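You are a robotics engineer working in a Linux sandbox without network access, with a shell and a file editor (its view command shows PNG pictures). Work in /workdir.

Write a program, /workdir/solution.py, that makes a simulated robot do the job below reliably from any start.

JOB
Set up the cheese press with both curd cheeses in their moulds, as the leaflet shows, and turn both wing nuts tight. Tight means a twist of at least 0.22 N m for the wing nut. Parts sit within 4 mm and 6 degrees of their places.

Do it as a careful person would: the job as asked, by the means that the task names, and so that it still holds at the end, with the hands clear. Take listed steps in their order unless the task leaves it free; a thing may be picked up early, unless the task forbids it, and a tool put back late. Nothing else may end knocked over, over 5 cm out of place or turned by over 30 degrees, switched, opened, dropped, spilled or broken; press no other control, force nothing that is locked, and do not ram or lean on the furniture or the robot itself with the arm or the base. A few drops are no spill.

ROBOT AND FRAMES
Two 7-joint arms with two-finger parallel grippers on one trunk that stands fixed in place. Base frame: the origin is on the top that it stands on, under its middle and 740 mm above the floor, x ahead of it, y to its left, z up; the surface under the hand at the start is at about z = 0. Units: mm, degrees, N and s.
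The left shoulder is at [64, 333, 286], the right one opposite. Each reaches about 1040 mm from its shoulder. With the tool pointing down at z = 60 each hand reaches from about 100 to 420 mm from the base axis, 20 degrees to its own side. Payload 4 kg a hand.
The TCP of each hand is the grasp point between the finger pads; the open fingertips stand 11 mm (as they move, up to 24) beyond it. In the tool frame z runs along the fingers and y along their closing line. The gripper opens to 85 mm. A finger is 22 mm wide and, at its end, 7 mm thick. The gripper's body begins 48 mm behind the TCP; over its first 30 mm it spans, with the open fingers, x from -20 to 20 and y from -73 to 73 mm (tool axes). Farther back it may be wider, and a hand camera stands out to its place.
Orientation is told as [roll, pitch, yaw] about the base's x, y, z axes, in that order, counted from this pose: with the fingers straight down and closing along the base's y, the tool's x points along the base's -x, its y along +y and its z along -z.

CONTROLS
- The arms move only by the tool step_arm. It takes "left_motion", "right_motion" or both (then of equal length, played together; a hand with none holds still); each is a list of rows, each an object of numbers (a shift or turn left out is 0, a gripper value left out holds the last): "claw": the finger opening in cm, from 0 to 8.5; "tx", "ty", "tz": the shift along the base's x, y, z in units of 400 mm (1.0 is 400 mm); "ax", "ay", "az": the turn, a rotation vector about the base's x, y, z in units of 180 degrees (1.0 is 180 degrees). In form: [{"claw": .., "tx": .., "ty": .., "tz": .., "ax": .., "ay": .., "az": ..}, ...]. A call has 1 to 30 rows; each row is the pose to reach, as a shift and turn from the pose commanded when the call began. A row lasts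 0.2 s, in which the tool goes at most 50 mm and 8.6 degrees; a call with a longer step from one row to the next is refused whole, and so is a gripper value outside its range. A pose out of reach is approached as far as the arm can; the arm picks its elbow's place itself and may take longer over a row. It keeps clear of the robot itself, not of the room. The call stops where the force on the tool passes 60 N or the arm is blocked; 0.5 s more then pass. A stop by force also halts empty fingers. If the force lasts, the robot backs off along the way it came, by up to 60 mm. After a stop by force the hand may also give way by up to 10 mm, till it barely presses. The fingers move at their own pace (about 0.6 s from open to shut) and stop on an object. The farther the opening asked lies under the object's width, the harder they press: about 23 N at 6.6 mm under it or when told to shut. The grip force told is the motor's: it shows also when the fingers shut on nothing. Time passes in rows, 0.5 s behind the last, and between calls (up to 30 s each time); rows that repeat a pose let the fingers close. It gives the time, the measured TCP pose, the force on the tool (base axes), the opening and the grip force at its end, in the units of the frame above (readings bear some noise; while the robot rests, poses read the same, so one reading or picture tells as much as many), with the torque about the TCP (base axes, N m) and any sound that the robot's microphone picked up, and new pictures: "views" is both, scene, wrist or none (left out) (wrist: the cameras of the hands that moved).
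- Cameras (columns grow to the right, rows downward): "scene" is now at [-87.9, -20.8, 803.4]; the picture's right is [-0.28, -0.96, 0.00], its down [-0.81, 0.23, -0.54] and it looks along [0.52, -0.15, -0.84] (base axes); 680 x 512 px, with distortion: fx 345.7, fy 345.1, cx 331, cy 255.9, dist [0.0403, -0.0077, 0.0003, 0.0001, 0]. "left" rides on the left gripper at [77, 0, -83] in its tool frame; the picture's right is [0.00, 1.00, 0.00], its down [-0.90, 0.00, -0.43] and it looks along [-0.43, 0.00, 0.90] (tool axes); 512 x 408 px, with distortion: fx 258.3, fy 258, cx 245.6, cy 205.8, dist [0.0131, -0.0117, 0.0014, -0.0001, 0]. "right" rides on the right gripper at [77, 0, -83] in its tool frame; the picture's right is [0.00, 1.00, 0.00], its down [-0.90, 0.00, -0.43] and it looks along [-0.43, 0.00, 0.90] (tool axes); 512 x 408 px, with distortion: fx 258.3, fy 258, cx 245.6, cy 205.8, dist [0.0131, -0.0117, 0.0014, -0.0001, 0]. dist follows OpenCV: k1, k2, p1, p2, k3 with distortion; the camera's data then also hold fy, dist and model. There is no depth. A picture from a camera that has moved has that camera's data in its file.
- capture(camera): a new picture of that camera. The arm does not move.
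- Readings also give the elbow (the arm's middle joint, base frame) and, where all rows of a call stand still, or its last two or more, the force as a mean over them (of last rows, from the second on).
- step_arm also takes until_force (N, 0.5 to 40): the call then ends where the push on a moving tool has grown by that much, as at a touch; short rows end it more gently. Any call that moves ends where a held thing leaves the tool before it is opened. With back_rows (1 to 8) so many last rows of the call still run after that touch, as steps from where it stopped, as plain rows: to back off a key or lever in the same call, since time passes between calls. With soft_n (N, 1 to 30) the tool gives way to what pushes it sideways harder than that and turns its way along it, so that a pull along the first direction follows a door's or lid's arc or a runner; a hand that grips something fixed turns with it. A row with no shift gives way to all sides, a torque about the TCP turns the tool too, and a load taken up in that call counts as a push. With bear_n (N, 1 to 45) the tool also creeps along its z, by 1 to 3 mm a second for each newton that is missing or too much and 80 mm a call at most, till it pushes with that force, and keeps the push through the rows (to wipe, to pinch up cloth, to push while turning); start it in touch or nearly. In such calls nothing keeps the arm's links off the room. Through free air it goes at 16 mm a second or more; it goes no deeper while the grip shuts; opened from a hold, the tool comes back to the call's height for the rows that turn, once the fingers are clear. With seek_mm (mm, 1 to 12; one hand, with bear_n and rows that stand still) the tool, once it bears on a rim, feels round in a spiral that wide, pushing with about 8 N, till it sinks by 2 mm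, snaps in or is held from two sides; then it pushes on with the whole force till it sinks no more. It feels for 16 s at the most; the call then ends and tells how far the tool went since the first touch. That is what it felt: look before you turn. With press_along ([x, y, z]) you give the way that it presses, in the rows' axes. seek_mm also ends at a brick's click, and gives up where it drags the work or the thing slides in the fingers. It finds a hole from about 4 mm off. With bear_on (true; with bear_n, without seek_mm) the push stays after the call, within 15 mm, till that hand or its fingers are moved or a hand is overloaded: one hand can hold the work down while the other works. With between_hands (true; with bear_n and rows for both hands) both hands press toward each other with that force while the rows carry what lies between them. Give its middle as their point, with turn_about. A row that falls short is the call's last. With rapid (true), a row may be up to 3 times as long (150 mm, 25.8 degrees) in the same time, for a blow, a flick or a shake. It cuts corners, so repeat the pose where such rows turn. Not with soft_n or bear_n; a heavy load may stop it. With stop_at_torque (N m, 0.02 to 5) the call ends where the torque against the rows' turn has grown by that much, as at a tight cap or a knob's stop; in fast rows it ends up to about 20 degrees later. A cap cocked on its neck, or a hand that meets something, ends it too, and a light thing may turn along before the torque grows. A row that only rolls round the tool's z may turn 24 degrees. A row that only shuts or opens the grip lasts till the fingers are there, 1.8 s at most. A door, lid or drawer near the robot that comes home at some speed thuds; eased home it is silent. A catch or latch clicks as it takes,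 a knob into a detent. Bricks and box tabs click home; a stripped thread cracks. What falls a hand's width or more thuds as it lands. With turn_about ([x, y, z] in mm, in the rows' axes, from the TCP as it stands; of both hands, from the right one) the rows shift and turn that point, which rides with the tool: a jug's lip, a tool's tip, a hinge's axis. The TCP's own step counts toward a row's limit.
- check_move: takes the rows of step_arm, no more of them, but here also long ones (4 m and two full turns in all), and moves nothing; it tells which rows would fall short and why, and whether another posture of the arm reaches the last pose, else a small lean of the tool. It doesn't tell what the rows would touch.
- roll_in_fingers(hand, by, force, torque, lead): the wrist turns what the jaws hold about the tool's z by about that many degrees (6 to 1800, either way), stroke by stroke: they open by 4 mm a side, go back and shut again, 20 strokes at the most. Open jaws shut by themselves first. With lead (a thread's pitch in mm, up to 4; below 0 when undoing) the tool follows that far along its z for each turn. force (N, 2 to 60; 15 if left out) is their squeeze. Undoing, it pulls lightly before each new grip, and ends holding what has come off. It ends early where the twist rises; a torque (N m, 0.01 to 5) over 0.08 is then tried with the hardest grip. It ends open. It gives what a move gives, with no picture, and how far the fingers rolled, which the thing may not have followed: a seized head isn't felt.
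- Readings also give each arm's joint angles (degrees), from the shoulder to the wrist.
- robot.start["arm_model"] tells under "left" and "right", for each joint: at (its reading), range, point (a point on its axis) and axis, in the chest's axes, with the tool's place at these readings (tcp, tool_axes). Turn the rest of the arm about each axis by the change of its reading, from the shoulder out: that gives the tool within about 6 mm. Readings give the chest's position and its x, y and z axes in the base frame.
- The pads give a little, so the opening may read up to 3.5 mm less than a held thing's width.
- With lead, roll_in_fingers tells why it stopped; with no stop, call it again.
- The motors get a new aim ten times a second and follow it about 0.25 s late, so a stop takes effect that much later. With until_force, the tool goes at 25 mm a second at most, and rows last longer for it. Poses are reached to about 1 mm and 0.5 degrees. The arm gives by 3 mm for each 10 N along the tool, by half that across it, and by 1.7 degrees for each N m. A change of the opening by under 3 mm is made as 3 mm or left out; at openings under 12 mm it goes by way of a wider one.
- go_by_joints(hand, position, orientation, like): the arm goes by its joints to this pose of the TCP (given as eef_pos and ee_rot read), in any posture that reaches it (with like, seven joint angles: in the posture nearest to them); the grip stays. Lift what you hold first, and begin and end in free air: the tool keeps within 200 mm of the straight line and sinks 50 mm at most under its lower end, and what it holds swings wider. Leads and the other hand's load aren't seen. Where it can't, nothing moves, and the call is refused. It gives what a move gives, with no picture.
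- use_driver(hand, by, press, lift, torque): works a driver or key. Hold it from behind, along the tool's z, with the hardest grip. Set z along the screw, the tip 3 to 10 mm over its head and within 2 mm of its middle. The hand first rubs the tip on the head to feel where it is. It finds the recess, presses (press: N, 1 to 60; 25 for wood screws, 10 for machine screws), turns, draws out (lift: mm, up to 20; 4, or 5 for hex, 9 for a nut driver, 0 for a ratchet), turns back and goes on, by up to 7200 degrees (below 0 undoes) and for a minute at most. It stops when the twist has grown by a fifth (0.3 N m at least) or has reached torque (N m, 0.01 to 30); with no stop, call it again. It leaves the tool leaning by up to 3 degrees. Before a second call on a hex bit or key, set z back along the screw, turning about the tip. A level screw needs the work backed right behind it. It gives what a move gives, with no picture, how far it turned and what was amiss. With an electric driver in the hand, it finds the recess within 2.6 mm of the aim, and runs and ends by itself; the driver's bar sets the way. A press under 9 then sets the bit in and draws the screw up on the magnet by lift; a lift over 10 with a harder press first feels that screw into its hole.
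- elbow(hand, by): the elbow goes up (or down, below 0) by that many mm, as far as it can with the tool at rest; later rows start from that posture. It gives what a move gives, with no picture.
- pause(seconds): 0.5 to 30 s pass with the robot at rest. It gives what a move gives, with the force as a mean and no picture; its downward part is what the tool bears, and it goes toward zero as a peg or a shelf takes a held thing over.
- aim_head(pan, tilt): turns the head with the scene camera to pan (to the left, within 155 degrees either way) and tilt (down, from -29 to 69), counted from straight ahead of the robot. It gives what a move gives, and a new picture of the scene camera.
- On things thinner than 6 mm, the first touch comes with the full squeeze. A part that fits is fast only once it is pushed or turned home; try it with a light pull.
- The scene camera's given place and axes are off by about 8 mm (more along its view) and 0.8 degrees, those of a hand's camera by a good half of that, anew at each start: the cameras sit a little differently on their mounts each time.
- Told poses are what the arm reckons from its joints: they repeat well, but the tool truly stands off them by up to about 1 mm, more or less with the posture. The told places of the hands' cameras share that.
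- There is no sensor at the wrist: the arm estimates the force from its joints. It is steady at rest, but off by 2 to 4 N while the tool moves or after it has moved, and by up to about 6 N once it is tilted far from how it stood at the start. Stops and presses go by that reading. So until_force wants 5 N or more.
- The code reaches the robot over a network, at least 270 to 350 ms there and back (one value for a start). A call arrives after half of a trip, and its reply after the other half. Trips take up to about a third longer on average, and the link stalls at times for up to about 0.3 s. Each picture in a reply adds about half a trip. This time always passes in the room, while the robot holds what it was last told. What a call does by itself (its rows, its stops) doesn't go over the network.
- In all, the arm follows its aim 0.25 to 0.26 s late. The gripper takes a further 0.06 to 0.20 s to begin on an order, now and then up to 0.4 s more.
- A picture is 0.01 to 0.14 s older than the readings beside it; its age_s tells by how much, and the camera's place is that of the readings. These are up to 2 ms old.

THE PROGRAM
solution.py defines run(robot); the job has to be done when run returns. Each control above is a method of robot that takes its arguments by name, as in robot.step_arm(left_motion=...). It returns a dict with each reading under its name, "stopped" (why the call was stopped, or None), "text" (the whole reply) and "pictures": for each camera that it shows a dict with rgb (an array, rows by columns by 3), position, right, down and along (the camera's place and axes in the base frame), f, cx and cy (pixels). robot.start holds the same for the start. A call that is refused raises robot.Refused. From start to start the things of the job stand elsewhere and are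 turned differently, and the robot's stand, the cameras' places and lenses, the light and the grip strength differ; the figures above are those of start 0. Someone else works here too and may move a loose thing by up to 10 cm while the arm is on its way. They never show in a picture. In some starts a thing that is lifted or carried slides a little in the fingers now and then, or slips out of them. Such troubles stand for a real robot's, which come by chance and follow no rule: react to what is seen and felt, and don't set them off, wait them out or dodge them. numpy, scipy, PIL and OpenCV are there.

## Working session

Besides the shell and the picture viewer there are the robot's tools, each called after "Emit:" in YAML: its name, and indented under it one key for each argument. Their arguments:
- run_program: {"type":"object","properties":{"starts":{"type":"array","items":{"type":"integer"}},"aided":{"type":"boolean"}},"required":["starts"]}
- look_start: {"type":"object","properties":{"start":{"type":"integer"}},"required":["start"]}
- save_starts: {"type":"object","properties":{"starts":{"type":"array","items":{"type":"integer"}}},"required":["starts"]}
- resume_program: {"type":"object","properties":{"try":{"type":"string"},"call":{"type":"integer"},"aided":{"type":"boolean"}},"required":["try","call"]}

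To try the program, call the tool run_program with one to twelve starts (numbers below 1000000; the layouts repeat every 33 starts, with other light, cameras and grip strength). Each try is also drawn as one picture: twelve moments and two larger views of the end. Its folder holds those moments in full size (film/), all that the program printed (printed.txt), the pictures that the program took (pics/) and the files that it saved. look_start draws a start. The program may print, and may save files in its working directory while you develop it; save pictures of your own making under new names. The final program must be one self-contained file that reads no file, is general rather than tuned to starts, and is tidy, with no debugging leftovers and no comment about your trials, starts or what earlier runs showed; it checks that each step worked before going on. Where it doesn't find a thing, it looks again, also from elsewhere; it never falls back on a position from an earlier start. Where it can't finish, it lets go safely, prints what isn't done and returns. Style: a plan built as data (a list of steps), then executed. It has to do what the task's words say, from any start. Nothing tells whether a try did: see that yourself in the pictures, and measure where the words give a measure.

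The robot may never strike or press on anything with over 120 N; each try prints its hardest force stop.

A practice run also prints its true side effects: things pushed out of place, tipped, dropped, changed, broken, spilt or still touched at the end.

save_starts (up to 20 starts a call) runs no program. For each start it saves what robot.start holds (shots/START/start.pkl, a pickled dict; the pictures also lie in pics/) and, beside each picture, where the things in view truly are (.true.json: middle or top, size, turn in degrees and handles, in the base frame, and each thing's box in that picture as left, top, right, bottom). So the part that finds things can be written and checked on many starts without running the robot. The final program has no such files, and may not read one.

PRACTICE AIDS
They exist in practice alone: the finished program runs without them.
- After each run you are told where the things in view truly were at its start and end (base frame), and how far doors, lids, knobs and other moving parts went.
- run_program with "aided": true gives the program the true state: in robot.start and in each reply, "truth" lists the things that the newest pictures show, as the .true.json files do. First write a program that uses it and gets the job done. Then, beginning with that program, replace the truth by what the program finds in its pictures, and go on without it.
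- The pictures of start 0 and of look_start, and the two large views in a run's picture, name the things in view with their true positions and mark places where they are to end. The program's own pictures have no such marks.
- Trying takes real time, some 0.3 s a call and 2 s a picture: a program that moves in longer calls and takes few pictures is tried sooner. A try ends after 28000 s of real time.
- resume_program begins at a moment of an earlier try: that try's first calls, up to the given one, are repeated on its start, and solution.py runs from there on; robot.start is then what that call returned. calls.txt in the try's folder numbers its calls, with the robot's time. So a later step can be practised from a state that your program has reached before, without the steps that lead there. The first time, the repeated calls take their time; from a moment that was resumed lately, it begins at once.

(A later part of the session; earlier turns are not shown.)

```bash
cd /workdir; sed -n 331,620p src/g_job.py; cat src/h_plan.py
```

```text
    def count_parts(self):
        self.explore(lambda: set(self.scene.missing()) <= {"board"}, 8)

    def seek(self, kind):
        """Look for a part, first round where one was lost."""
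        scene = self.scene
        if kind in scene.lost:
            self.unseen = 0.02 + 4 * np.exp(-(length(scene.ground[:, :2] - scene.lost.pop(kind)[:2]) / 130) ** 2)
        self.explore(lambda: any(part.sure for part in scene.loose_ones(kind)), 3)
        self.explore(lambda: scene.loose_ones(kind), 9)
        if not scene.loose_ones(kind):
            raise Trouble(f"no {kind} is to be found")

    def recover(self):
        """After trouble: go up, and find out what is in the hand and where the press stands."""
        body, scene, hand = self.body, self.scene, self.hand
        if self.held and not self.grips():
            scene.lost[self.held.kind], self.held = body.pose(hand)[:3, 3], None
        if not self.held:
            self.rise(body.aim(hand)[2, 3] + 40)
            body.set_fingers(hand, WIDE_OPEN)
        self.rise(230)

    # -------------------------------------------------------------- picking and setting down

    def lower(self, *targets, step, seat, force=7):
        """Go down under guard till the hand is at the height of `seat` or blocked; tells how far above it ends."""
        body, hand = self.body, self.hand
        for _ in range(5):
            before = body.aim(hand)[2, 3]
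            legs = [(target, stride) for target, stride in zip(targets, step) if target[2, 3] < before - 0.1]
            stopped = legs and body.glide(hand, *map(first, legs), step=[stride for _, stride in legs], until_force=force)
            above = body.pose(hand)[2, 3] - seat[2, 3]
            trace("  lower", stopped and stopped[:60], above, body.force(hand))
            if self.held and not self.grips():
                raise Trouble(f"the {self.held.kind} has left the fingers")
            if not stopped or above < 2 or before - body.aim(hand)[2, 3] < 1:
                break
        return above

    def pick(self, plan):
        body, scene, hand, part, grasp = self.body, self.scene, plan.hand, plan.part, plan.grasp
        wanted, opening = plan.lane.tools[-1] @ inverse(grasp.pose), grasp.grip.width + 18

        def way():
            part.pose = facing(part.kind, part.pose, wanted)
            tools = way_down(part.pose @ grasp.pose)
            if not self.planner.lanes(hand, [tools], opening, part, least=0.5):
                raise Trouble(f"the {part.kind} has to be taken another way")
            return tools

        self.use(hand)
        self.travel(hand, plan.lane.joints)
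        view = self.look()
        if not scene.sight(view, part, 12):
            scene.lose(part)
        self.survey(view)
        if part not in scene.loose:
            raise Trouble(f"the {part.kind} is not where it was")
        body.glide(hand, way()[1], step=15, opening=opening)
        if not scene.sight(self.look(), part, 3):
            scene.lose(part)
            raise Trouble(f"the {part.kind} is not where it was")
        top, over, goal = way()
        if self.lower(shift(z=20) @ goal, goal, step=(4, 4), seat=goal, force=8) > 3:
            raise Trouble(f"the fingers do not get down beside the {part.kind}")
        body.set_fingers(hand, grasp.grip.asked)
        trace("  closed", body.opening(hand), body.squeeze(hand))
        self.grasp = replace(grasp, taken=grasp.pose)
        if not self.grips():
            scene.lose(part)
            raise Trouble(f"the fingers missed the {part.kind}")
        scene.loose.remove(part)
        self.held, part.sure = part, True
        body.glide(hand, over, top, step=(8, 20))
        self.look()

    def let_go(self):
        part, self.held = self.held, None
        self.body.set_fingers(self.hand, self.grasp.grip.width + 10)
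        return part

    def set_down(self, places):
        """Set what the hand holds on the table, at the first of these places that it can reach."""
        body, hand, part = self.body, self.hand, self.held
        lane = next((lanes[0] for place in places for lanes in [self.planner.table_lanes(hand, part, place, self.grasp)]
                     if lanes), None)
        if lane is None:
            raise Trouble(f"there is no place for the {part.kind}")
        place = lane.tools[-1] @ inverse(self.grasp.pose)
        self.travel(hand, lane.joints)
        self.survey(self.look())
        if clearance(Thing(part.kind, place).skin[None], 0, solids_of(self.scene.things()))[0] < 10:
            raise Trouble(f"the place for the {part.kind} is taken")
        top, over, goal = way_down(place @ self.grasp.pose)
        body.glide(hand, over, step=15)
        self.lower(shift(z=4) @ goal, shift(z=-2) @ goal, step=(4, 1.2), seat=goal, force=6)
        self.scene.loose.append(Thing(self.let_go().kind, place))
        body.glide(hand, over, top, step=(8, 20))

    def fetch(self, kind, side):
        """Take up a part so that it can go to its seat, by way of a stop if no one grasp does for both."""
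        self.seek(kind)
        parts, planner = self.scene.loose_ones(kind), self.planner
        plans = [plan for part in parts for plan in [planner.transfer(part, part.pose, side, self.hand)] if plan]
        plans = plans or [plan for part in parts for plan in [planner.relay(part, side)] if plan]
        if not plans:
            for part in parts:
                self.scene.lose(part)
            raise Trouble(f"no hand can take the {kind} to the press")
        plan = min(plans, key=lambda plan: plan.cost)
        trace("FETCH", kind, side, plan.hand, plan.cost, plan.part.pose[:3, 3], lean_of(plan.grasp.pose), plan.grasp.grip.spot, plan.stop is not None)
        self.pick(plan)
        if plan.stop is not None:
            self.set_down([plan.stop])

    # -------------------------------------------------------------- building the press

    def seek_press(self):
        self.rise(330)
        self.scene.seek_press(self.look())

    def sight_press(self, host=None):
        view = self.look()
        if not self.scene.sight_press(view, host):
            self.seek_press()
            raise Trouble("the press is not where it was")
        return view

    def put(self, kind, side):
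        """Set a part into its seat."""
        body, scene, seat = self.body, self.scene, SEATS[kind]
        for _ in range(3):
            if not self.held:
                self.fetch(kind, side)
        hand, lanes = self.hand, self.held and self.planner.seat_lanes(self.hand, kind, side, self.grasp)
        if not lanes:
            if self.held:
                self.set_down(self.planner.free_places(self.held, scene.base.pose[:3, 3]))
            raise Trouble(f"the {kind} cannot be brought to its seat")
        top, look, entry, _ = lanes[0].tools
        spin = turn(z=yaw_of(inverse(scene.seat(kind, side)) @ entry @ inverse(self.grasp.pose)))

        def tool(height):
            return shift(z=height - seat.height) @ scene.seat(kind, side) @ spin @ self.grasp.pose

        self.travel(hand, lanes[0].joints)
        if seat.entry < POST_TOP:
            self.sight_press()
            body.glide(hand, tool(seat.entry + seat.look[2]), step=12)
        self.sight_press(scene.host(kind, side))
        for _ in range(3):
            planned = tool(seat.entry + 8)
            body.glide(hand, planned, step=10)
            self.sight_press()
            if np.abs(difference(planned, tool(seat.entry + 8))).max() < 1.5:
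                break
        if kind == "cheese":
            goal = tool(seat.entry + 2 - self.grasp.grip.tips)
            above = self.lower(tool(seat.entry + 4), goal, step=(2, 1.5), seat=goal)
        else:
            heights = (seat.entry + 4, seat.entry - 5, seat.height + 4, seat.height - (1.5 if kind == "follower" else 3))
            above = self.lower(*map(tool, heights), step=(2, 1.2, 5, 1.2), seat=tool(seat.height))
            if above > 3:
                body.play(hand, [body.aim(hand)] * 2, bear_n=7, seek_mm=3, press_along=[0, 0, -1])
                above = body.pose(hand)[2, 3] - tool(seat.height)[2, 3]
                trace("  felt", above, difference(tool(seat.height), body.pose(hand)), body.readings["text"][:400])
        if above > 3:
            body.glide(hand, tool(seat.entry + 10), step=6)
            self.seek_press()
            raise Trouble(f"the {kind} jams {above:.0f} mm over its seat")
        part = scene.press[kind, side] = self.let_go()
        part.pose = scene.seat(kind, side) @ spin
        body.glide(hand, tool(seat.entry + 10), look, step=(10, 25))
        body.set_fingers(hand, WIDE_OPEN)
        seated = self.seated(part)
        body.glide(hand, top, step=25)
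        if not seated and not self.seated(part):
            scene.lost[kind] = scene.press.pop((kind, side)).pose[:3, 3]
            raise Trouble(f"the {kind} is not in its seat")

    def seated(self, part):
        """Whether a picture shows a part of the press where it belongs."""
        view, others, kind = self.look(), self.scene.things(part), part.kind
        pose = refine(view, [part], others, (2, 2, 1, 0.5, 0.5, 0.01 if kind in ROUND else 1), reaches=(5, 3, 2)) @ part.pose
        match = Outline(view, part, others).match(pose)
        view.balance(self.scene.ground, solids_of(others))
        colour = np.mean(view.sample(view.likeness(kind).astype(np.float32), view.project(carry(pose, probes(kind)[0]))))
        trace("  seated", kind, match, colour, difference(part.pose, pose))
        if match < 0.6 * LOOKS[kind].match or apart(pose, part.pose) > 3.5 or SEATS[kind].host == "mould" and colour < 0.15:
            return False
        part.pose = flat(*pose[:2, 3], yaw_of(pose), SEATS[kind].height)
        return True

    # -------------------------------------------------------------- the wing nuts

    def sight_nut(self, side):
        """Measure how a wing nut is turned and how far down its post it is."""
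        view, nut = self.sight_press(), self.scene.press["wing nut", side]
        place, others = self.scene.seat("wing nut", side), self.scene.things(nut)
        poses = np.array([flat(*place[:2, 3], yaw, height) for yaw in range(0, 180, 3)
                          for height in np.arange(NUT_HOME - 3, NUT_HOME + 11, 0.7)]).reshape(12, -1, 4, 4)
        matches = np.array([Outline(view, Thing("wing nut", group[len(group) // 2]), others).match(group) for group in poses])
        pose = poses.reshape(-1, 4, 4)[matches.argmax()]
        pose = refine(view, [Thing("wing nut", pose)], others, (0.2, 0.5, 2, 0.01, 0.01, 3), flat(*pose[:2, 3], yaw_of(view.tool), pose[2, 3])) @ pose
        match = Outline(view, Thing("wing nut", pose), others).match(pose)
        trace("  nut", side, match, pose[:3, 3] - place[:3, 3], pose[2, 3], yaw_of(pose))
        if match < 0.25:
            raise Trouble("the wing nut is not on its post")
        nut.pose = pose
        return nut

    def screw(self, side, tight):
        """Turn a wing nut down its post by half turns: till it is just over the bar, or till it is tight."""
        body, planner = self.body, self.planner
        options = [(lanes[0].cost + 0.6 * (hand != self.hand), hand, lanes[0]) for hand in HANDS
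                   for lanes in [planner.nut_lanes(hand, side)] if lanes]
        if not options:
            raise Trouble("no hand can turn the wing nut")
        _, hand, lane = min(options, key=first)
        yaw = yaw_of(lane.tools[-1] @ turn(z=-STROKE[1]) @ DOWN)
        self.use(hand)
        self.travel(hand, lane.joints)
        nut = self.sight_nut(side)
        trace("SCREW", side, hand, lane.cost, lane.joints)
        roll, height = (yaw - yaw_of(nut.pose) - STROKE[0]) % 180 + STROKE[0], nut.pose[2, 3]
        body.glide(hand, planner.nut_tool(side, yaw, 200) @ turn(z=roll), opening=NUT_OPENING)
        idle, is_tight = [], False
        while not is_tight and height > NUT_HOME + (-4 if tight else 1.0):
            home = planner.nut_tool(side, yaw, max(NUT_HOME + 4, height + 2.5))
            if idle:
                roll = STROKE[0]
                rolls = np.r_[STROKE[1], np.linspace(STROKE[1], roll, 16), roll, roll]
                body.play(hand, [home @ turn(z=angle) for angle in rolls], [NUT_OPENING] * 18 + [0])
            else:
                body.glide(hand, home @ turn(z=roll), step=8)
                body.set_fingers(hand, 0)
            if abs(body.opening(hand) - NUT_GRIP.width) > 3.5:
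                body.set_fingers(hand, NUT_OPENING)
                raise Trouble("the fingers missed the wing nut")
            is_tight = self.turn_nut(home, roll, np.median(idle or [0]), pressed=len(idle) < 2 and height > NUT_HOME + 4)
            idle.append(body.twist(hand))
            height -= THREAD_PITCH * (STROKE[1] - max(roll, 0)) / 360
        if is_tight:
            body.glide(hand, body.aim(hand) @ turn(z=-15))
        body.set_fingers(hand, NUT_OPENING)
        body.glide(hand, shift(z=200 + tip_reach(NUT_GRIP.width) - body.aim(hand)[2, 3]) @ body.aim(hand), step=15)
        if self.sight_nut(side).pose[2, 3] > NUT_HOME + 3:
            raise Trouble("the wing nut has not come down to the bar")
        if tight and not is_tight:
            raise Trouble("the wing nut is not tight yet")

    def turn_nut(self, home, roll, idle, pressed):
        """One stroke, in small steps once the twist rises; tells whether the nut is tight."""
        body, hand, careful = self.body, self.hand, 0
        while roll < STROKE[1] - 1:
            goal = roll + 3 if careful else STROKE[1]
            rolls = np.linspace(roll, goal, int((goal - roll) / 9) + 2)[1:]
            options = {"bear_n": 5} if pressed and not careful else {}
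            stopped = body.play(hand, [home @ turn(z=angle) for angle in rolls], stop_at_torque=0.55, **options)
            roll = goal + (yaw_of(inverse(home @ turn(z=goal)) @ body.aim(hand)) - 10) % -360 + 10 if stopped else goal
            twist = body.twist(hand) - max(idle, 0)
            trace("  turn", stopped and stopped[:60], roll, body.twist(hand), body.opening(hand), body.pose(hand)[2, 3], body.force(hand), body.joints(hand)[[2, 6]])
            if twist > TIGHT:
                return True
            careful = 10 if stopped else max(careful - 1, 0)
        return False

    def stand_clear(self):
        """Leave whatever is held on the table, and take both hands away."""
        if self.held:
            self.set_down(self.planner.free_places(self.held, self.body.pose(self.hand)[:3, 3]))
        self.rest(self.hand)
        self.rest(other(self.hand))


# ------------------------------------------------------------------ the plan

@dataclass(frozen=True)
class Step:
    text: str
    action: object
    arguments: tuple = ()


LEAFLET_ORDER = ("tray", "mould", "cheese", "follower", "wooden bar", "spring", "red bar", "wing nut")
ATTEMPTS = 10


def make_plan():
    names = {-1: "first ", 0: "", 1: "second "}
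    plan = [Step("find the press", Job.find_press)]
    plan += [Step(f"measure the camera of the {hand} hand", Job.calibrate, (hand,)) for hand in HANDS]
    plan += [Step("measure the leaflet", Job.measure_leaflet), Step("look for the parts", Job.count_parts)]
    plan += [Step(f"set the {names[side]}{kind} in its place", Job.put, (kind, side))
             for kind in LEAFLET_ORDER for side in (SIDES if SEATS[kind].span else (0,))]
    plan += [Step("turn the first wing nut down to the bar", Job.screw, (-1, False)),
             Step("turn the second wing nut tight", Job.screw, (1, True)),
             Step("turn the first wing nut tight", Job.screw, (-1, True)),
             Step("try the second wing nut again", Job.screw, (1, True))]
    return plan


def carry_out(job, step):
    """Try a step, getting clear after each trouble; tells whether it was done."""
    for attempt in range(ATTEMPTS):
        try:
            if attempt:
                job.recover()
            step.action(job, *step.arguments)
            return True
        except (Trouble, job.body.robot.Refused) as trouble:
            print(f"{step.text}: {trouble}")
            trace("TROUBLE", step.text, trouble)
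    return False


def run(robot):
    job, plan = Job(robot), make_plan()
    while plan and carry_out(job, plan[0]):
        plan.pop(0)
    if job.scene.press:
        carry_out(job, Step("stand clear", Job.stand_clear))
    print("Not done: " + "; ".join(step.text for step in plan) if plan else "The press is set up and both wing nuts are tight.")
```

```bash
cd /workdir/dev; cat drops.py shim.py load.py common.py; cat c28.py; cat r28.sh; cat ed.py
```

```text
STAGE={}
def fling(job,kind,side,rng,lo=0.0):
    """carry toward the press and open the fingers on the way"""
    body,hand=job.body,job.hand
    lanes=job.planner.seat_lanes(hand,kind,side,job.grasp)
    route=job.planner.space(hand,rested=False).route(body.joints(hand),lanes[0].joints,body.opening(hand),job.load())
    J=np.vstack([between(a,b,0.5) for a,b in zip([body.joints(hand),*route],route)]); P=body.arms[hand].chain(J)[0]
    cut=int(rng.uniform(lo,1)*len(P)); rows=[body.aim(hand)]; at=None
    for i,p in enumerate(P):
        d=difference(rows[-1],p)
        if length(d[:3])>30 or length(d[3:])>6.5 or i==len(P)-1:
            rows.append(p)
            if at is None and i>=cut: at=len(rows)-2
    rows=rows[1:at+5]; rows+=[rows[-1]]*2
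    while len(rows)>28:
        n=min(len(rows)-26,28); body.play(hand,rows[:n]); rows=rows[n:]; at-=n
    w=job.grasp.grip
    body.play(hand,rows,[w.asked if i<max(at,0) else w.width+8 for i in range(len(rows))])
    trace('DROP',kind,rows[min(max(at,0)+2,len(rows)-1)][:3,3],lean_of(rows[max(at,0)]))
    return rows[min(max(at,0)+2,len(rows)-1)][:3,3]
def over(job,point,height,yaws):
    ways=[[flat(*point[:2],y,h)@DOWN] for h in (height,height+40,height+80,height+130) for y in yaws]
    lanes=job.planner.lanes(job.hand,ways,WIDE_OPEN,least=18)
    if not lanes: return None
    lane=min(lanes,key=lambda l:l.cost+(l.tools[0][2,3]-height)/15)
    job.travel(job.hand,lane.joints); return job.body.look(job.hand)
def _run(robot):
    job,plan=Job(robot),make_plan(); rng=np.random.default_rng(int(abs(robot.start['left_eef_pos'][0])*10))
    stage=int(rng.choice([0,1,1,3,3,5,7,8]))
    for step in plan[:5+stage]:
        if not carry_out(job,step): return
    scene=job.scene; todo=[s.arguments for s in plan[5+stage:18]]
    for kind,side in todo:
        try:
            for _ in range(3):
                try:
                    if not job.held: job.fetch(kind if 1 else kind,side)
                except Trouble as t: trace('TROUBLE',t); job.recover()
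            if not job.held: continue
            before=[np.r_[t.pose[:2,3]] for t in scene.things() if t.kind==kind]
            where=fling(job,kind,side,rng); part,job.held=job.held,None
            job.body.set_fingers(job.hand,WIDE_OPEN); job.rise(230)
            over(job,where,230,range(0,360,30))
            T=[t for t in job.body.readings.get('truth') or [] if NAMES[t['name']]==kind and all(length(b-t['centre'][:2])>8 for b in before)]
            if not T: trace('FELL out of sight'); continue
            t=min(T,key=lambda t:length(np.array(t['centre'][:2])-where[:2])); c=np.array(t['centre'])
            trace('FELL',kind,c,'tilt',t['tilt'],'yaw',t['yaw'],'away',length(c[:2]-where[:2]),'from',where[2])
            dummy=Thing(kind,flat(*c[:2],t['yaw'],c[2]-height_of(kind)/2)); scene.walls=scene.walls+dummy.solids
            aim=c+np.r_[rng.normal(0,8,2),0]; v=over(job,aim,c[2]+100,range(0,360,30))
            if v is not None:
                y=yaw_of(v.tool@DOWN); over(job,aim,c[2]+100,[y+a for a in (90,120,150,-90,-120,-150)])
            scene.refuted.append(dummy); job.rise(230)
        except (Trouble,robot.Refused,TypeError,IndexError) as t:
            trace('TROUBLE',t); job.recover()
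            if job.held: return
_host=Scene.host
def host(self,kind,side):
    try: return _host(self,kind,side)
    except KeyError: return self.base
Scene.host=host
Scene.missing=lambda self,held=None,f=Scene.missing: f(self,held) if not self.walls[1:] else []
Job.seek=lambda self,kind,f=Job.seek: f(self,kind) if not self.scene.walls[1:] or self.scene.loose_ones(kind) else (_ for _ in ()).throw(Trouble('none'))


import pickle,traceback
np.set_printoptions(precision=2,suppress=True,linewidth=200)
JOB=None; TRACE=open('trace.txt','w')
def trace(*a):
    print(f"{JOB.body.readings['time']:.0f}" if JOB else '',*[f'{x:.2f}' if isinstance(x,(float,np.floating)) else np.array(x) if isinstance(x,list) else x for x in a],flush=True,file=TRACE)
NAMES={'cheese press base':'base','whey tray':'tray','wooden press bar':'wooden bar','red top bar':'red bar','cheese mould':'mould','curd cheese':'cheese','wooden follower':'follower','press spring':'spring','wing nut':'wing nut','curd board':'board','cheese press leaflet':'leaflet'}
LOG=open('log.pkl','wb'); COUNT=[0,0]
_init,_look,_call,_run,_carry=Job.__init__,Body.look,Body.call,run,carry_out
def init(self,robot):
    global JOB
    _init(self,robot); JOB=self; pickle.dump({k:v for k,v in robot.start.items() if k!='pictures'},open('start.pkl','wb'))
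def call(self,control,**a):
    r=_call(self,control,**a); COUNT[1]+=1
    for l in r.get('text','').splitlines():
        if any(w in l for w in('sound','hear','thud','crack','short')): trace('TEXT',COUNT[1],l[:150])
    return r
def state():
    s=JOB.scene
    return dict(mounts=dict(JOB.body.mounts),press={k:t.pose for k,t in s.press.items()},loose=[(t.kind,t.pose,t.range,t.sure) for t in s.loose],hand=JOB.hand,commanded=dict(JOB.body.commanded),offsets={h:o.copy() for h,o in JOB.body.offsets.items()},held=JOB.held and JOB.held.kind,grasp=JOB.grasp and (JOB.grasp.grip.__dict__,JOB.grasp.pose),lost=dict(s.lost),calls=COUNT[1])
def look(self,hand):
    v=_look(self,hand); p=dict(self.readings['pictures'][hand]); p['rgb']=cv2.imencode('.jpg',p['rgb'],[cv2.IMWRITE_JPEG_QUALITY,98,cv2.IMWRITE_JPEG_SAMPLING_FACTOR,cv2.IMWRITE_JPEG_SAMPLING_FACTOR_444])[1]
    pickle.dump(dict(state(),hand=hand,pic=p,truth=self.readings.get('truth'),readings={k:x for k,x in self.readings.items() if k not in('pictures','text','truth')}),LOG); LOG.flush()
    trace('picture',COUNT[0],'call',COUNT[1]); COUNT[0]+=1
    for t in self.readings.get('truth') or []:
        if JOB.held and NAMES[t['name']]==JOB.held.kind and length(t['centre']-v.tool[:3,3])<70: trace('  truly held',carry(inverse(v.tool),np.array(t['centre'])),t['tilt'])
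    return v
def carry_out(job,step):
    trace('STEP',step.text,'call',COUNT[1]); return _carry(job,step)
def run(robot):
    try: _run(robot)
    except Exception: print(traceback.format_exc()[-400:]); trace(traceback.format_exc())
Job.__init__,Body.look,Body.call=init,look,call
import glob,os,re
def source(): return ''.join(open(f).read() for f in sorted(glob.glob('/workdir/src/[a-y]_*.py')))
def load(quiet=True):
    import sys,importlib; name=f'sol{os.getpid()}'; sys.dont_write_bytecode=True; os.makedirs('/tmp/sols',exist_ok=True); sys.path.append('/tmp/sols')
    open(f'/tmp/sols/{name}.py','w').write(source()+'\n\ndef trace(*a): '+('pass' if quiet else 'print(*a)')+'\n')
    return importlib.import_module(name)
def build(*names):
    open('/workdir/solution.py','w').write(source()+''.join(open('/workdir/dev/'+n+'.py').read() for n in ('shim',*names)))
if __name__=='__main__':
    import sys; build(*sys.argv[1:])
STARTS={}
import os,json,pickle,numpy as np,cv2
def truth(s):
    return json.load(open(f'/workdir/shots/{s%33}/pics/000_scene.true.json'))['things']
def start(s):
    return pickle.load(open(f'/workdir/shots/{s}/start.pkl','rb'))
def readlog(run):
    f=open(f'/workdir/runs/{run}/log.pkl','rb'); L=[]
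    if os.path.exists(f'/workdir/runs/{run}/start.pkl'): STARTS[int(run.split('start')[1])]=pickle.load(open(f'/workdir/runs/{run}/start.pkl','rb'))
    while f.peek(1):
        x=pickle.load(f); L+=x if isinstance(x,list) else [x]
    for l in L:
        if 'pic' in l and l['pic']['rgb'].ndim<3: l['pic']['rgb']=cv2.imdecode(l['pic']['rgb'],1)
    return L
NAMES={'cheese press base':'base','whey tray':'tray','wooden press bar':'wooden bar','red top bar':'red bar','cheese mould':'mould','curd cheese':'cheese','wooden follower':'follower','press spring':'spring','wing nut':'wing nut','curd board':'board','cheese press leaflet':'leaflet'}
def things_of(S,truth):
    return [S.Thing(NAMES[t['name']],S.flat(*t['centre'][:2],t['yaw'],max(0,t['foot_top_z'][0]))) for t in truth]
def overlay(view,outs,zoom=4,pad=12,poses=None,box=None):
    tr=[o.trace(o.thing.pose if poses is None else p)[0] for o,p in zip(outs,poses or outs)]
    al=np.vstack(tr)
    if box is None:
        lo=np.maximum(al.min(0)-pad,0).astype(int); hi=np.minimum(al.max(0)+pad,view.rgb.shape[1::-1]).astype(int)
    else: lo,hi=np.array(box[:2]),np.array(box[2:])
    if zoom>20: zoom=zoom/max(hi-lo)
    im=view.rgb[lo[1]:hi[1],lo[0]:hi[0]]; im=(255*(im/np.percentile(im,99.7)).clip(0,1)**0.8).astype(np.uint8)
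    im=cv2.resize(im,None,fx=zoom,fy=zoom,interpolation=cv2.INTER_CUBIC)
    for p in (al-lo+.5)*zoom-.5: cv2.circle(im,(int(p[0]*16),int(p[1]*16)),16,(0,255,0),-1,cv2.LINE_AA,4)
    return im
class R: pass
def restore(S,s,l):
    r=R(); r.start=STARTS.get(s) or start(s); job=S.Job(r); sc=job.scene; b=job.body
    b.readings.update(l['readings']); b.mounts=l['mounts']; b.commanded=l['commanded']; b.offsets={h:o.copy() if o.shape==(4,4) else np.eye(4) for h,o in l['offsets'].items()}
    sc.press={k:S.Thing(k[0],p) for k,p in l['press'].items()}; sc.loose=[S.Thing(*x) for x in l['loose']]
    sc.set_leaflet(sc.loose_ones('leaflet')[0]); job.hand=l['hand']; g=l['grasp']; job.grasp=None if g is None else S.Grasp(S.Grip(**g[0]),g[1],0) if isinstance(g,tuple) else S.Grasp(S.GRIPS[l['held'] or 'mould'][0],g,0)
    if l['held']: job.held=S.Thing(l['held'],b.pose(job.hand)@S.inverse(job.grasp.pose))
    return job
def view_of(S,job,l):
    job.body.robot.capture=lambda camera:{'pictures':{camera:l['pic']}}
    return job.body.look(l['hand'])
from common import *; from load import load; import sys,time
np.set_printoptions(precision=1,suppress=True,linewidth=200)
S=load(quiet=len(sys.argv)<3); D=pickle.load(open('/tmp/drops.pkl','rb')); ims=[]
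def tilt(t): return np.degrees(np.arccos(np.clip(t.pose[2,2],-1,1)))
for i in eval(sys.argv[1]):
    d=D[i]; V=[]; t0=time.time(); kind=d['kind']
    if len(d['L'])<3: continue
    for l in d['L'][:3]:
        l=dict(l); l['pic']=dict(l['pic'],rgb=cv2.imdecode(l['pic']['rgb'],1)); STARTS[d['s']]=d['start']
        job=restore(S,d['s'],l); V.append(view_of(S,job,l))
    sc=job.scene; known=sc.things()
    for t in [t for l in d['L'][:3] for t in l['truth']]:   # parts dropped before
        k=NAMES[t['name']]
        if S.length(t['centre']-d['fell'])>8 and not any(x.kind==k and S.length(S.centre_of(x)[:2]-t['centre'][:2])<25 for x in known) and k not in('leaflet','base'):
            known.append(S.Thing(k,S.flat(*t['centre'][:2],t['yaw'],t['centre'][2])@S.turn(x=t['tilt'])@S.shift(z=-S.height_of(k)/2)))
    for v in V: v.balance(sc.ground,S.solids_of(known))
    H=S.hints_of_fallen(V[0],kind,known,sc.area,d['at']); big=kind in(*S.BARS,'tray'); dist=[int(S.length(S.centre_of(t)-d['fell'])) for t in H]
    G=[S.FallenFit(V[:1],h,known,10+S.LOOKS[kind].face[1]/4).best() for h in H[:int(os.environ.get('N',3))]]; t1=time.time()
    print(i,kind,d['fell'],d['tilt'],'| hints',dist[:6],'guesses',[('%.2f'%m,int(S.length(S.centre_of(t)-d['fell']))) for m,t in G],'%.0fs'%(t1-t0),end=' ')
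    G=[t for m,t in sorted(G,key=lambda g:-g[0]) if S.length(S.centre_of(t)-d['fell'])<60]
    if not G: print('MISSED'); continue
    for v in V[1:]: v.discount(known)
    m,t=S.FallenFit(V[1:],G[0],known,16).best()
    print('| fit %.2f'%m,S.centre_of(t)-d['fell'],'tilt %.0f'%tilt(t),'%.0fs'%(time.time()-t1),flush=True)
    for v in V[1:2]:
        p=v.project(d['fell']); r=int(258*(45 if kind not in (*S.BARS,'tray') else 130)/S.length(d['fell']-v.eye)); p=np.clip(p.astype(int),r,np.array([512,408])-r) if r<200 else np.array([256,204]); r=min(r,200)
        ims.append(cv2.resize(overlay(v,[S.Outline(v,t,known)],260,box=(*(p-r),*(p+r))),(260,260))); cv2.putText(ims[-1],f"{i} {kind} {d['tilt']}",(3,14),0,.5,(255,0,0))
ims+=[ims[0]*0]*(-len(ims)%6)
cv2.imwrite('../v/c28_%s.png'%sys.argv[1][-2],np.vstack([np.hstack(ims[i:i+6]) for i in range(0,len(ims),6)])[...,::-1])
(OMP_NUM_THREADS=1 timeout 560 python3 c28.py "$1" > /tmp/a.txt 2>&1 &  OMP_NUM_THREADS=1 timeout 560 python3 c28.py "$2" > /tmp/b.txt 2>&1; wait); cat /tmp/a.txt /tmp/b.txt
def edit(f,*pairs):
    f='/workdir/src/'+f if '/' not in f else f
    s=open(f).read()
    for a,b in pairs:
        assert s.count(a)==1,(f,a,s.count(a)); s=s.replace(a,b)
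    open(f,'w').write(s)
def cut(f,a,b,new):
    f='/workdir/src/'+f if '/' not in f else f
    s=open(f).read(); assert s.count(a)==1,(a,s.count(a)); i=s.index(a); j=s.index(b,i+1) if b else len(s)
    open(f,'w').write(s[:i]+new+s[j:])
```

```bash
cd /workdir; ls runs | tail -32 | tr '\n' ' '; grep -h "found no way\|no clear way" runs/*/trace.txt | cut -c1-330 | sort | uniq -c | sort -rn | head -20; grep -l "found no way" runs/*/trace.txt
```

```text
007_start12 008_start12 008_start21 008_start27 009_start12 009_start21 009_start27 010_start21 011_start21 012_start21 013_start0 013_start1 013_start2 014_start0 014_start11 014_start2 014_start23 014_start25 014_start5 015_start11 015_start23 015_start25 015_start3 015_start4 015_start6 015_start7 015_start8 016_start10 016_start12 016_start17 016_start22 016_start9       1 596 TROUBLE stand clear the right arm has no clear way
      1 594 TROUBLE stand clear the right arm has no clear way
      1 592 TROUBLE stand clear the right arm has no clear way
      1 590 TROUBLE stand clear the right arm has no clear way
      1 587 TROUBLE stand clear the right arm has no clear way
      1 585 TROUBLE stand clear the right arm has no clear way
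      1 583 TROUBLE stand clear the right arm has no clear way
      1 580 TROUBLE stand clear the right arm has no clear way
      1 578 TROUBLE stand clear the right arm has no clear way
      1 573 TROUBLE stand clear the right arm has no clear way
      1 573 TROUBLE set the wooden bar in its place the right arm has no clear way
      1 570 TROUBLE set the wooden bar in its place the right arm has no clear way
      1 566 TROUBLE set the wooden bar in its place the right arm has no clear way
      1 563 TROUBLE set the wooden bar in its place the right arm has no clear way
      1 560 TROUBLE set the wooden bar in its place the right arm has no clear way
      1 556 TROUBLE set the wooden bar in its place the right arm has no clear way
      1 553 TROUBLE set the wooden bar in its place the right arm has no clear way
      1 549 TROUBLE set the wooden bar in its place the right arm has no clear way
      1 546 TROUBLE set the wooden bar in its place the right arm has no clear way
      1 540 TROUBLE set the wooden bar in its place the right arm has no clear way
runs/015_start3/trace.txt
```

```bash
cd /workdir; grep -h " seated " runs/01[3-5]*/trace.txt | sed 's/wooden bar/wbar/; s/red bar/rbar/; s/wing nut/nut/; s/[][]/ /g' | python3 -c "
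import sys,numpy as np,collections
D=collections.defaultdict(list)
for l in sys.stdin:
    w=l.split(); D[w[2]].append([float(x) for x in w[3:]])
np.set_printoptions(precision=2,suppress=True,linewidth=200)
for k,v in D.items():
    v=np.array(v); print(k,len(v),'match',np.percentile(v[:,0],[0,10,50]),'colour',np.percentile(v[:,1],[0,10,50]),'max',np.abs(v[:,2:]).max(0))
"; cat dev/c13.py; cat dev/plan.py | head -60
```

```text
tray 16 match [0.62 0.7  0.8 ] colour [0.06 0.17 0.3 ] max [0.96 0.71 0.87 0.46 0.27 0.38]
mould 31 match [0.62 0.69 0.77] colour [0.04 0.05 0.09] max [1.16 1.09 0.56 0.47 0.25 0.  ]
cheese 29 match [0.42 0.63 0.85] colour [0.15 0.54 0.78] max [2.25 3.05 0.91 0.27 0.2  0.  ]
follower 25 match [0.57 0.7  0.77] colour [0.08 0.38 0.67] max [1.77 2.05 1.51 0.32 0.3  0.  ]
wbar 11 match [0.48 0.64 0.73] colour [0.65 0.68 0.83] max [0.39 0.78 0.71 0.32 0.35 1.03]
spring 22 match [-0.08  0.14  0.54] colour [0.1  0.4  0.57] max [1.63 1.86 0.19 0.06 0.05 0.  ]
rbar 9 match [0.27 0.28 0.66] colour [0.42 0.43 0.62] max [0.85 1.22 1.2  0.47 0.4  0.25]
nut 12 match [0.54 0.56 0.6 ] colour [0.04 0.28 0.47] max [0.77 0.8  0.37 0.07 0.1  1.36]
import sys,time; from common import *; import load; S=load.load(); from mont import mont
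np.set_printoptions(precision=2,suppress=True,linewidth=200)
rows=sum([pickle.load(open(f,'rb')) for f in ('/tmp/r1.pkl','/tmp/r2.pkl')],[])
ims=[]
for kind in ('board','follower','wooden bar','red bar','tray','mould','spring','wing nut'):
    R=sorted([r for r in rows if r[0]==kind and r[4]>0.7 and r[5]>=12],key=lambda r:-r[3])[:12]
    for r in R:
        im=cv2.resize(r[8],(130,130)).copy(); cv2.putText(im,f'{r[3]:.2f} {r[1]:.0f} d{r[5]:.0f}',(1,12),0,.4,(0,255,0)); cv2.putText(im,f'{r[6][-7:]} {r[7]}',(1,125),0,.4,(0,255,0)); ims.append(im)
mont(ims,12,'/workdir/v/c9.png')
import sys,time; from common import *; import load; S=load.load()
np.set_printoptions(precision=2,suppress=True,linewidth=200)
class R: pass
def mkjob(s):
    r=R(); r.start=start(s); job=S.Job(r); T=things_of(S,truth(s)); sc=job.scene
    sc.press={('base',0):[t for t in T if t.kind=='base'][0]}; sc.loose=[t for t in T if t.kind!='base']; sc.set_leaflet(sc.loose_ones('leaflet')[0]); return job
if __name__=='__main__':
  for s in map(int,sys.argv[1:]):
    job=mkjob(s); sc=job.scene; P=job.planner; row=[]; t0=time.time(); hand='right'
    for step in S.make_plan():
        if step.action==S.Job.put:
            kind,side=step.arguments; parts=sc.loose_ones(kind)
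            plans=[p for t in parts for p in [P.transfer(t,t.pose,side,hand)] if p]
            plans=plans or [p for t in parts for p in [P.relay(t,side)] if p]
            if plans:
                p=min(plans,key=lambda p:p.cost); hand=p.hand; row.append(f"{kind[:3]}:{'RELAY' if p.stop is not None else ''}{hand[0]}{S.lean_of(p.grasp.pose):.0f}{'*' if p.grasp.grip.toll else ''}/{p.cost:.0f}"); sc.loose.remove(p.part)
            else: row.append(kind+(':NONE' if parts else ':-'))
            sc.press[kind,side]=S.Thing(kind,sc.seat(kind,side))
        if step.action==S.Job.screw and step.text.endswith('tight'): row.append('T:'+','.join(f'{h[0]}{l[0].cost:.1f}' for h in S.HANDS for l in [P.nut_lanes(h,step.arguments[0])] if l))
    print(s,*row,f'{time.time()-t0:.0f}s',flush=True)
```

```bash
cd /workdir; grep -v 'candidate\|picture\|  sight\|  press' runs/015_start3/trace.txt | grep -n -B8 -A14 -m1 "found no way" | cut -c1-420; grep -n "go_by_joints" runs/015_start3/calls.txt | tail -5 | cut -c1-400; tail -3 runs/015_start3/calls.txt | cut -c1-300; grep -l "no clear way" runs/*/trace.txt
```

```text
57-329 look at left 35.49 326.55 ['board' 'mould']
58-333 look at left 24.93 252.37 ['board' 'mould']
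59-344 look at left 17.19 202.93 ['board' 'mould']
60-354 look at left 12.89 158.33 ['board' 'mould']
61-359 look at left 12.24 126.71 ['board' 'mould']
62-369 TROUBLE set the second mould in its place no mould is to be found
63-374 look at left 9.03 85.30 ['board' 'mould']
64-384 look at left 5.74 72.09 ['board' 'mould']
65:396 TROUBLE set the second mould in its place the left arm found no way: it found no way there; nothing moved
66-400 look at left 6.12 72.09 ['board' 'mould']
67-404 TROUBLE set the second mould in its place the left arm found no way: it found no way there; nothing moved
68-408 look at left 6.14 72.09 ['board' 'mould']
69-410 TROUBLE set the second mould in its place the left arm found no way: it found no way there; nothing moved
70-415 look at left 6.13 72.09 ['board' 'mould']
71-417 TROUBLE set the second mould in its place the left arm found no way: it found no way there; nothing moved
72-422 look at left 6.12 72.09 ['board' 'mould']
73-424 TROUBLE set the second mould in its place the left arm found no way: it found no way there; nothing moved
74-428 look at left 6.10 72.09 ['board' 'mould']
75-430 TROUBLE set the second mould in its place the left arm found no way: it found no way there; nothing moved
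76-435 look at left 6.08 72.09 ['board' 'mould']
77-435 TROUBLE set the second mould in its place the left arm found no way: it found no way there; nothing moved
78-441 look at left 6.02 72.09 ['board' 'mould']
79-441 TROUBLE set the second mould in its place the left arm found no way: it found no way there; nothing moved
142:142 423.8 s go_by_joints
146:146 430.4 s go_by_joints
156:156 450.2 s go_by_joints
157:157 454.0 s go_by_joints
158:158 462.1 s go_by_joints
156 450.2 s go_by_joints
157 454.0 s go_by_joints
158 462.1 s go_by_joints
runs/013_start2/trace.txt
runs/014_start11/trace.txt
```

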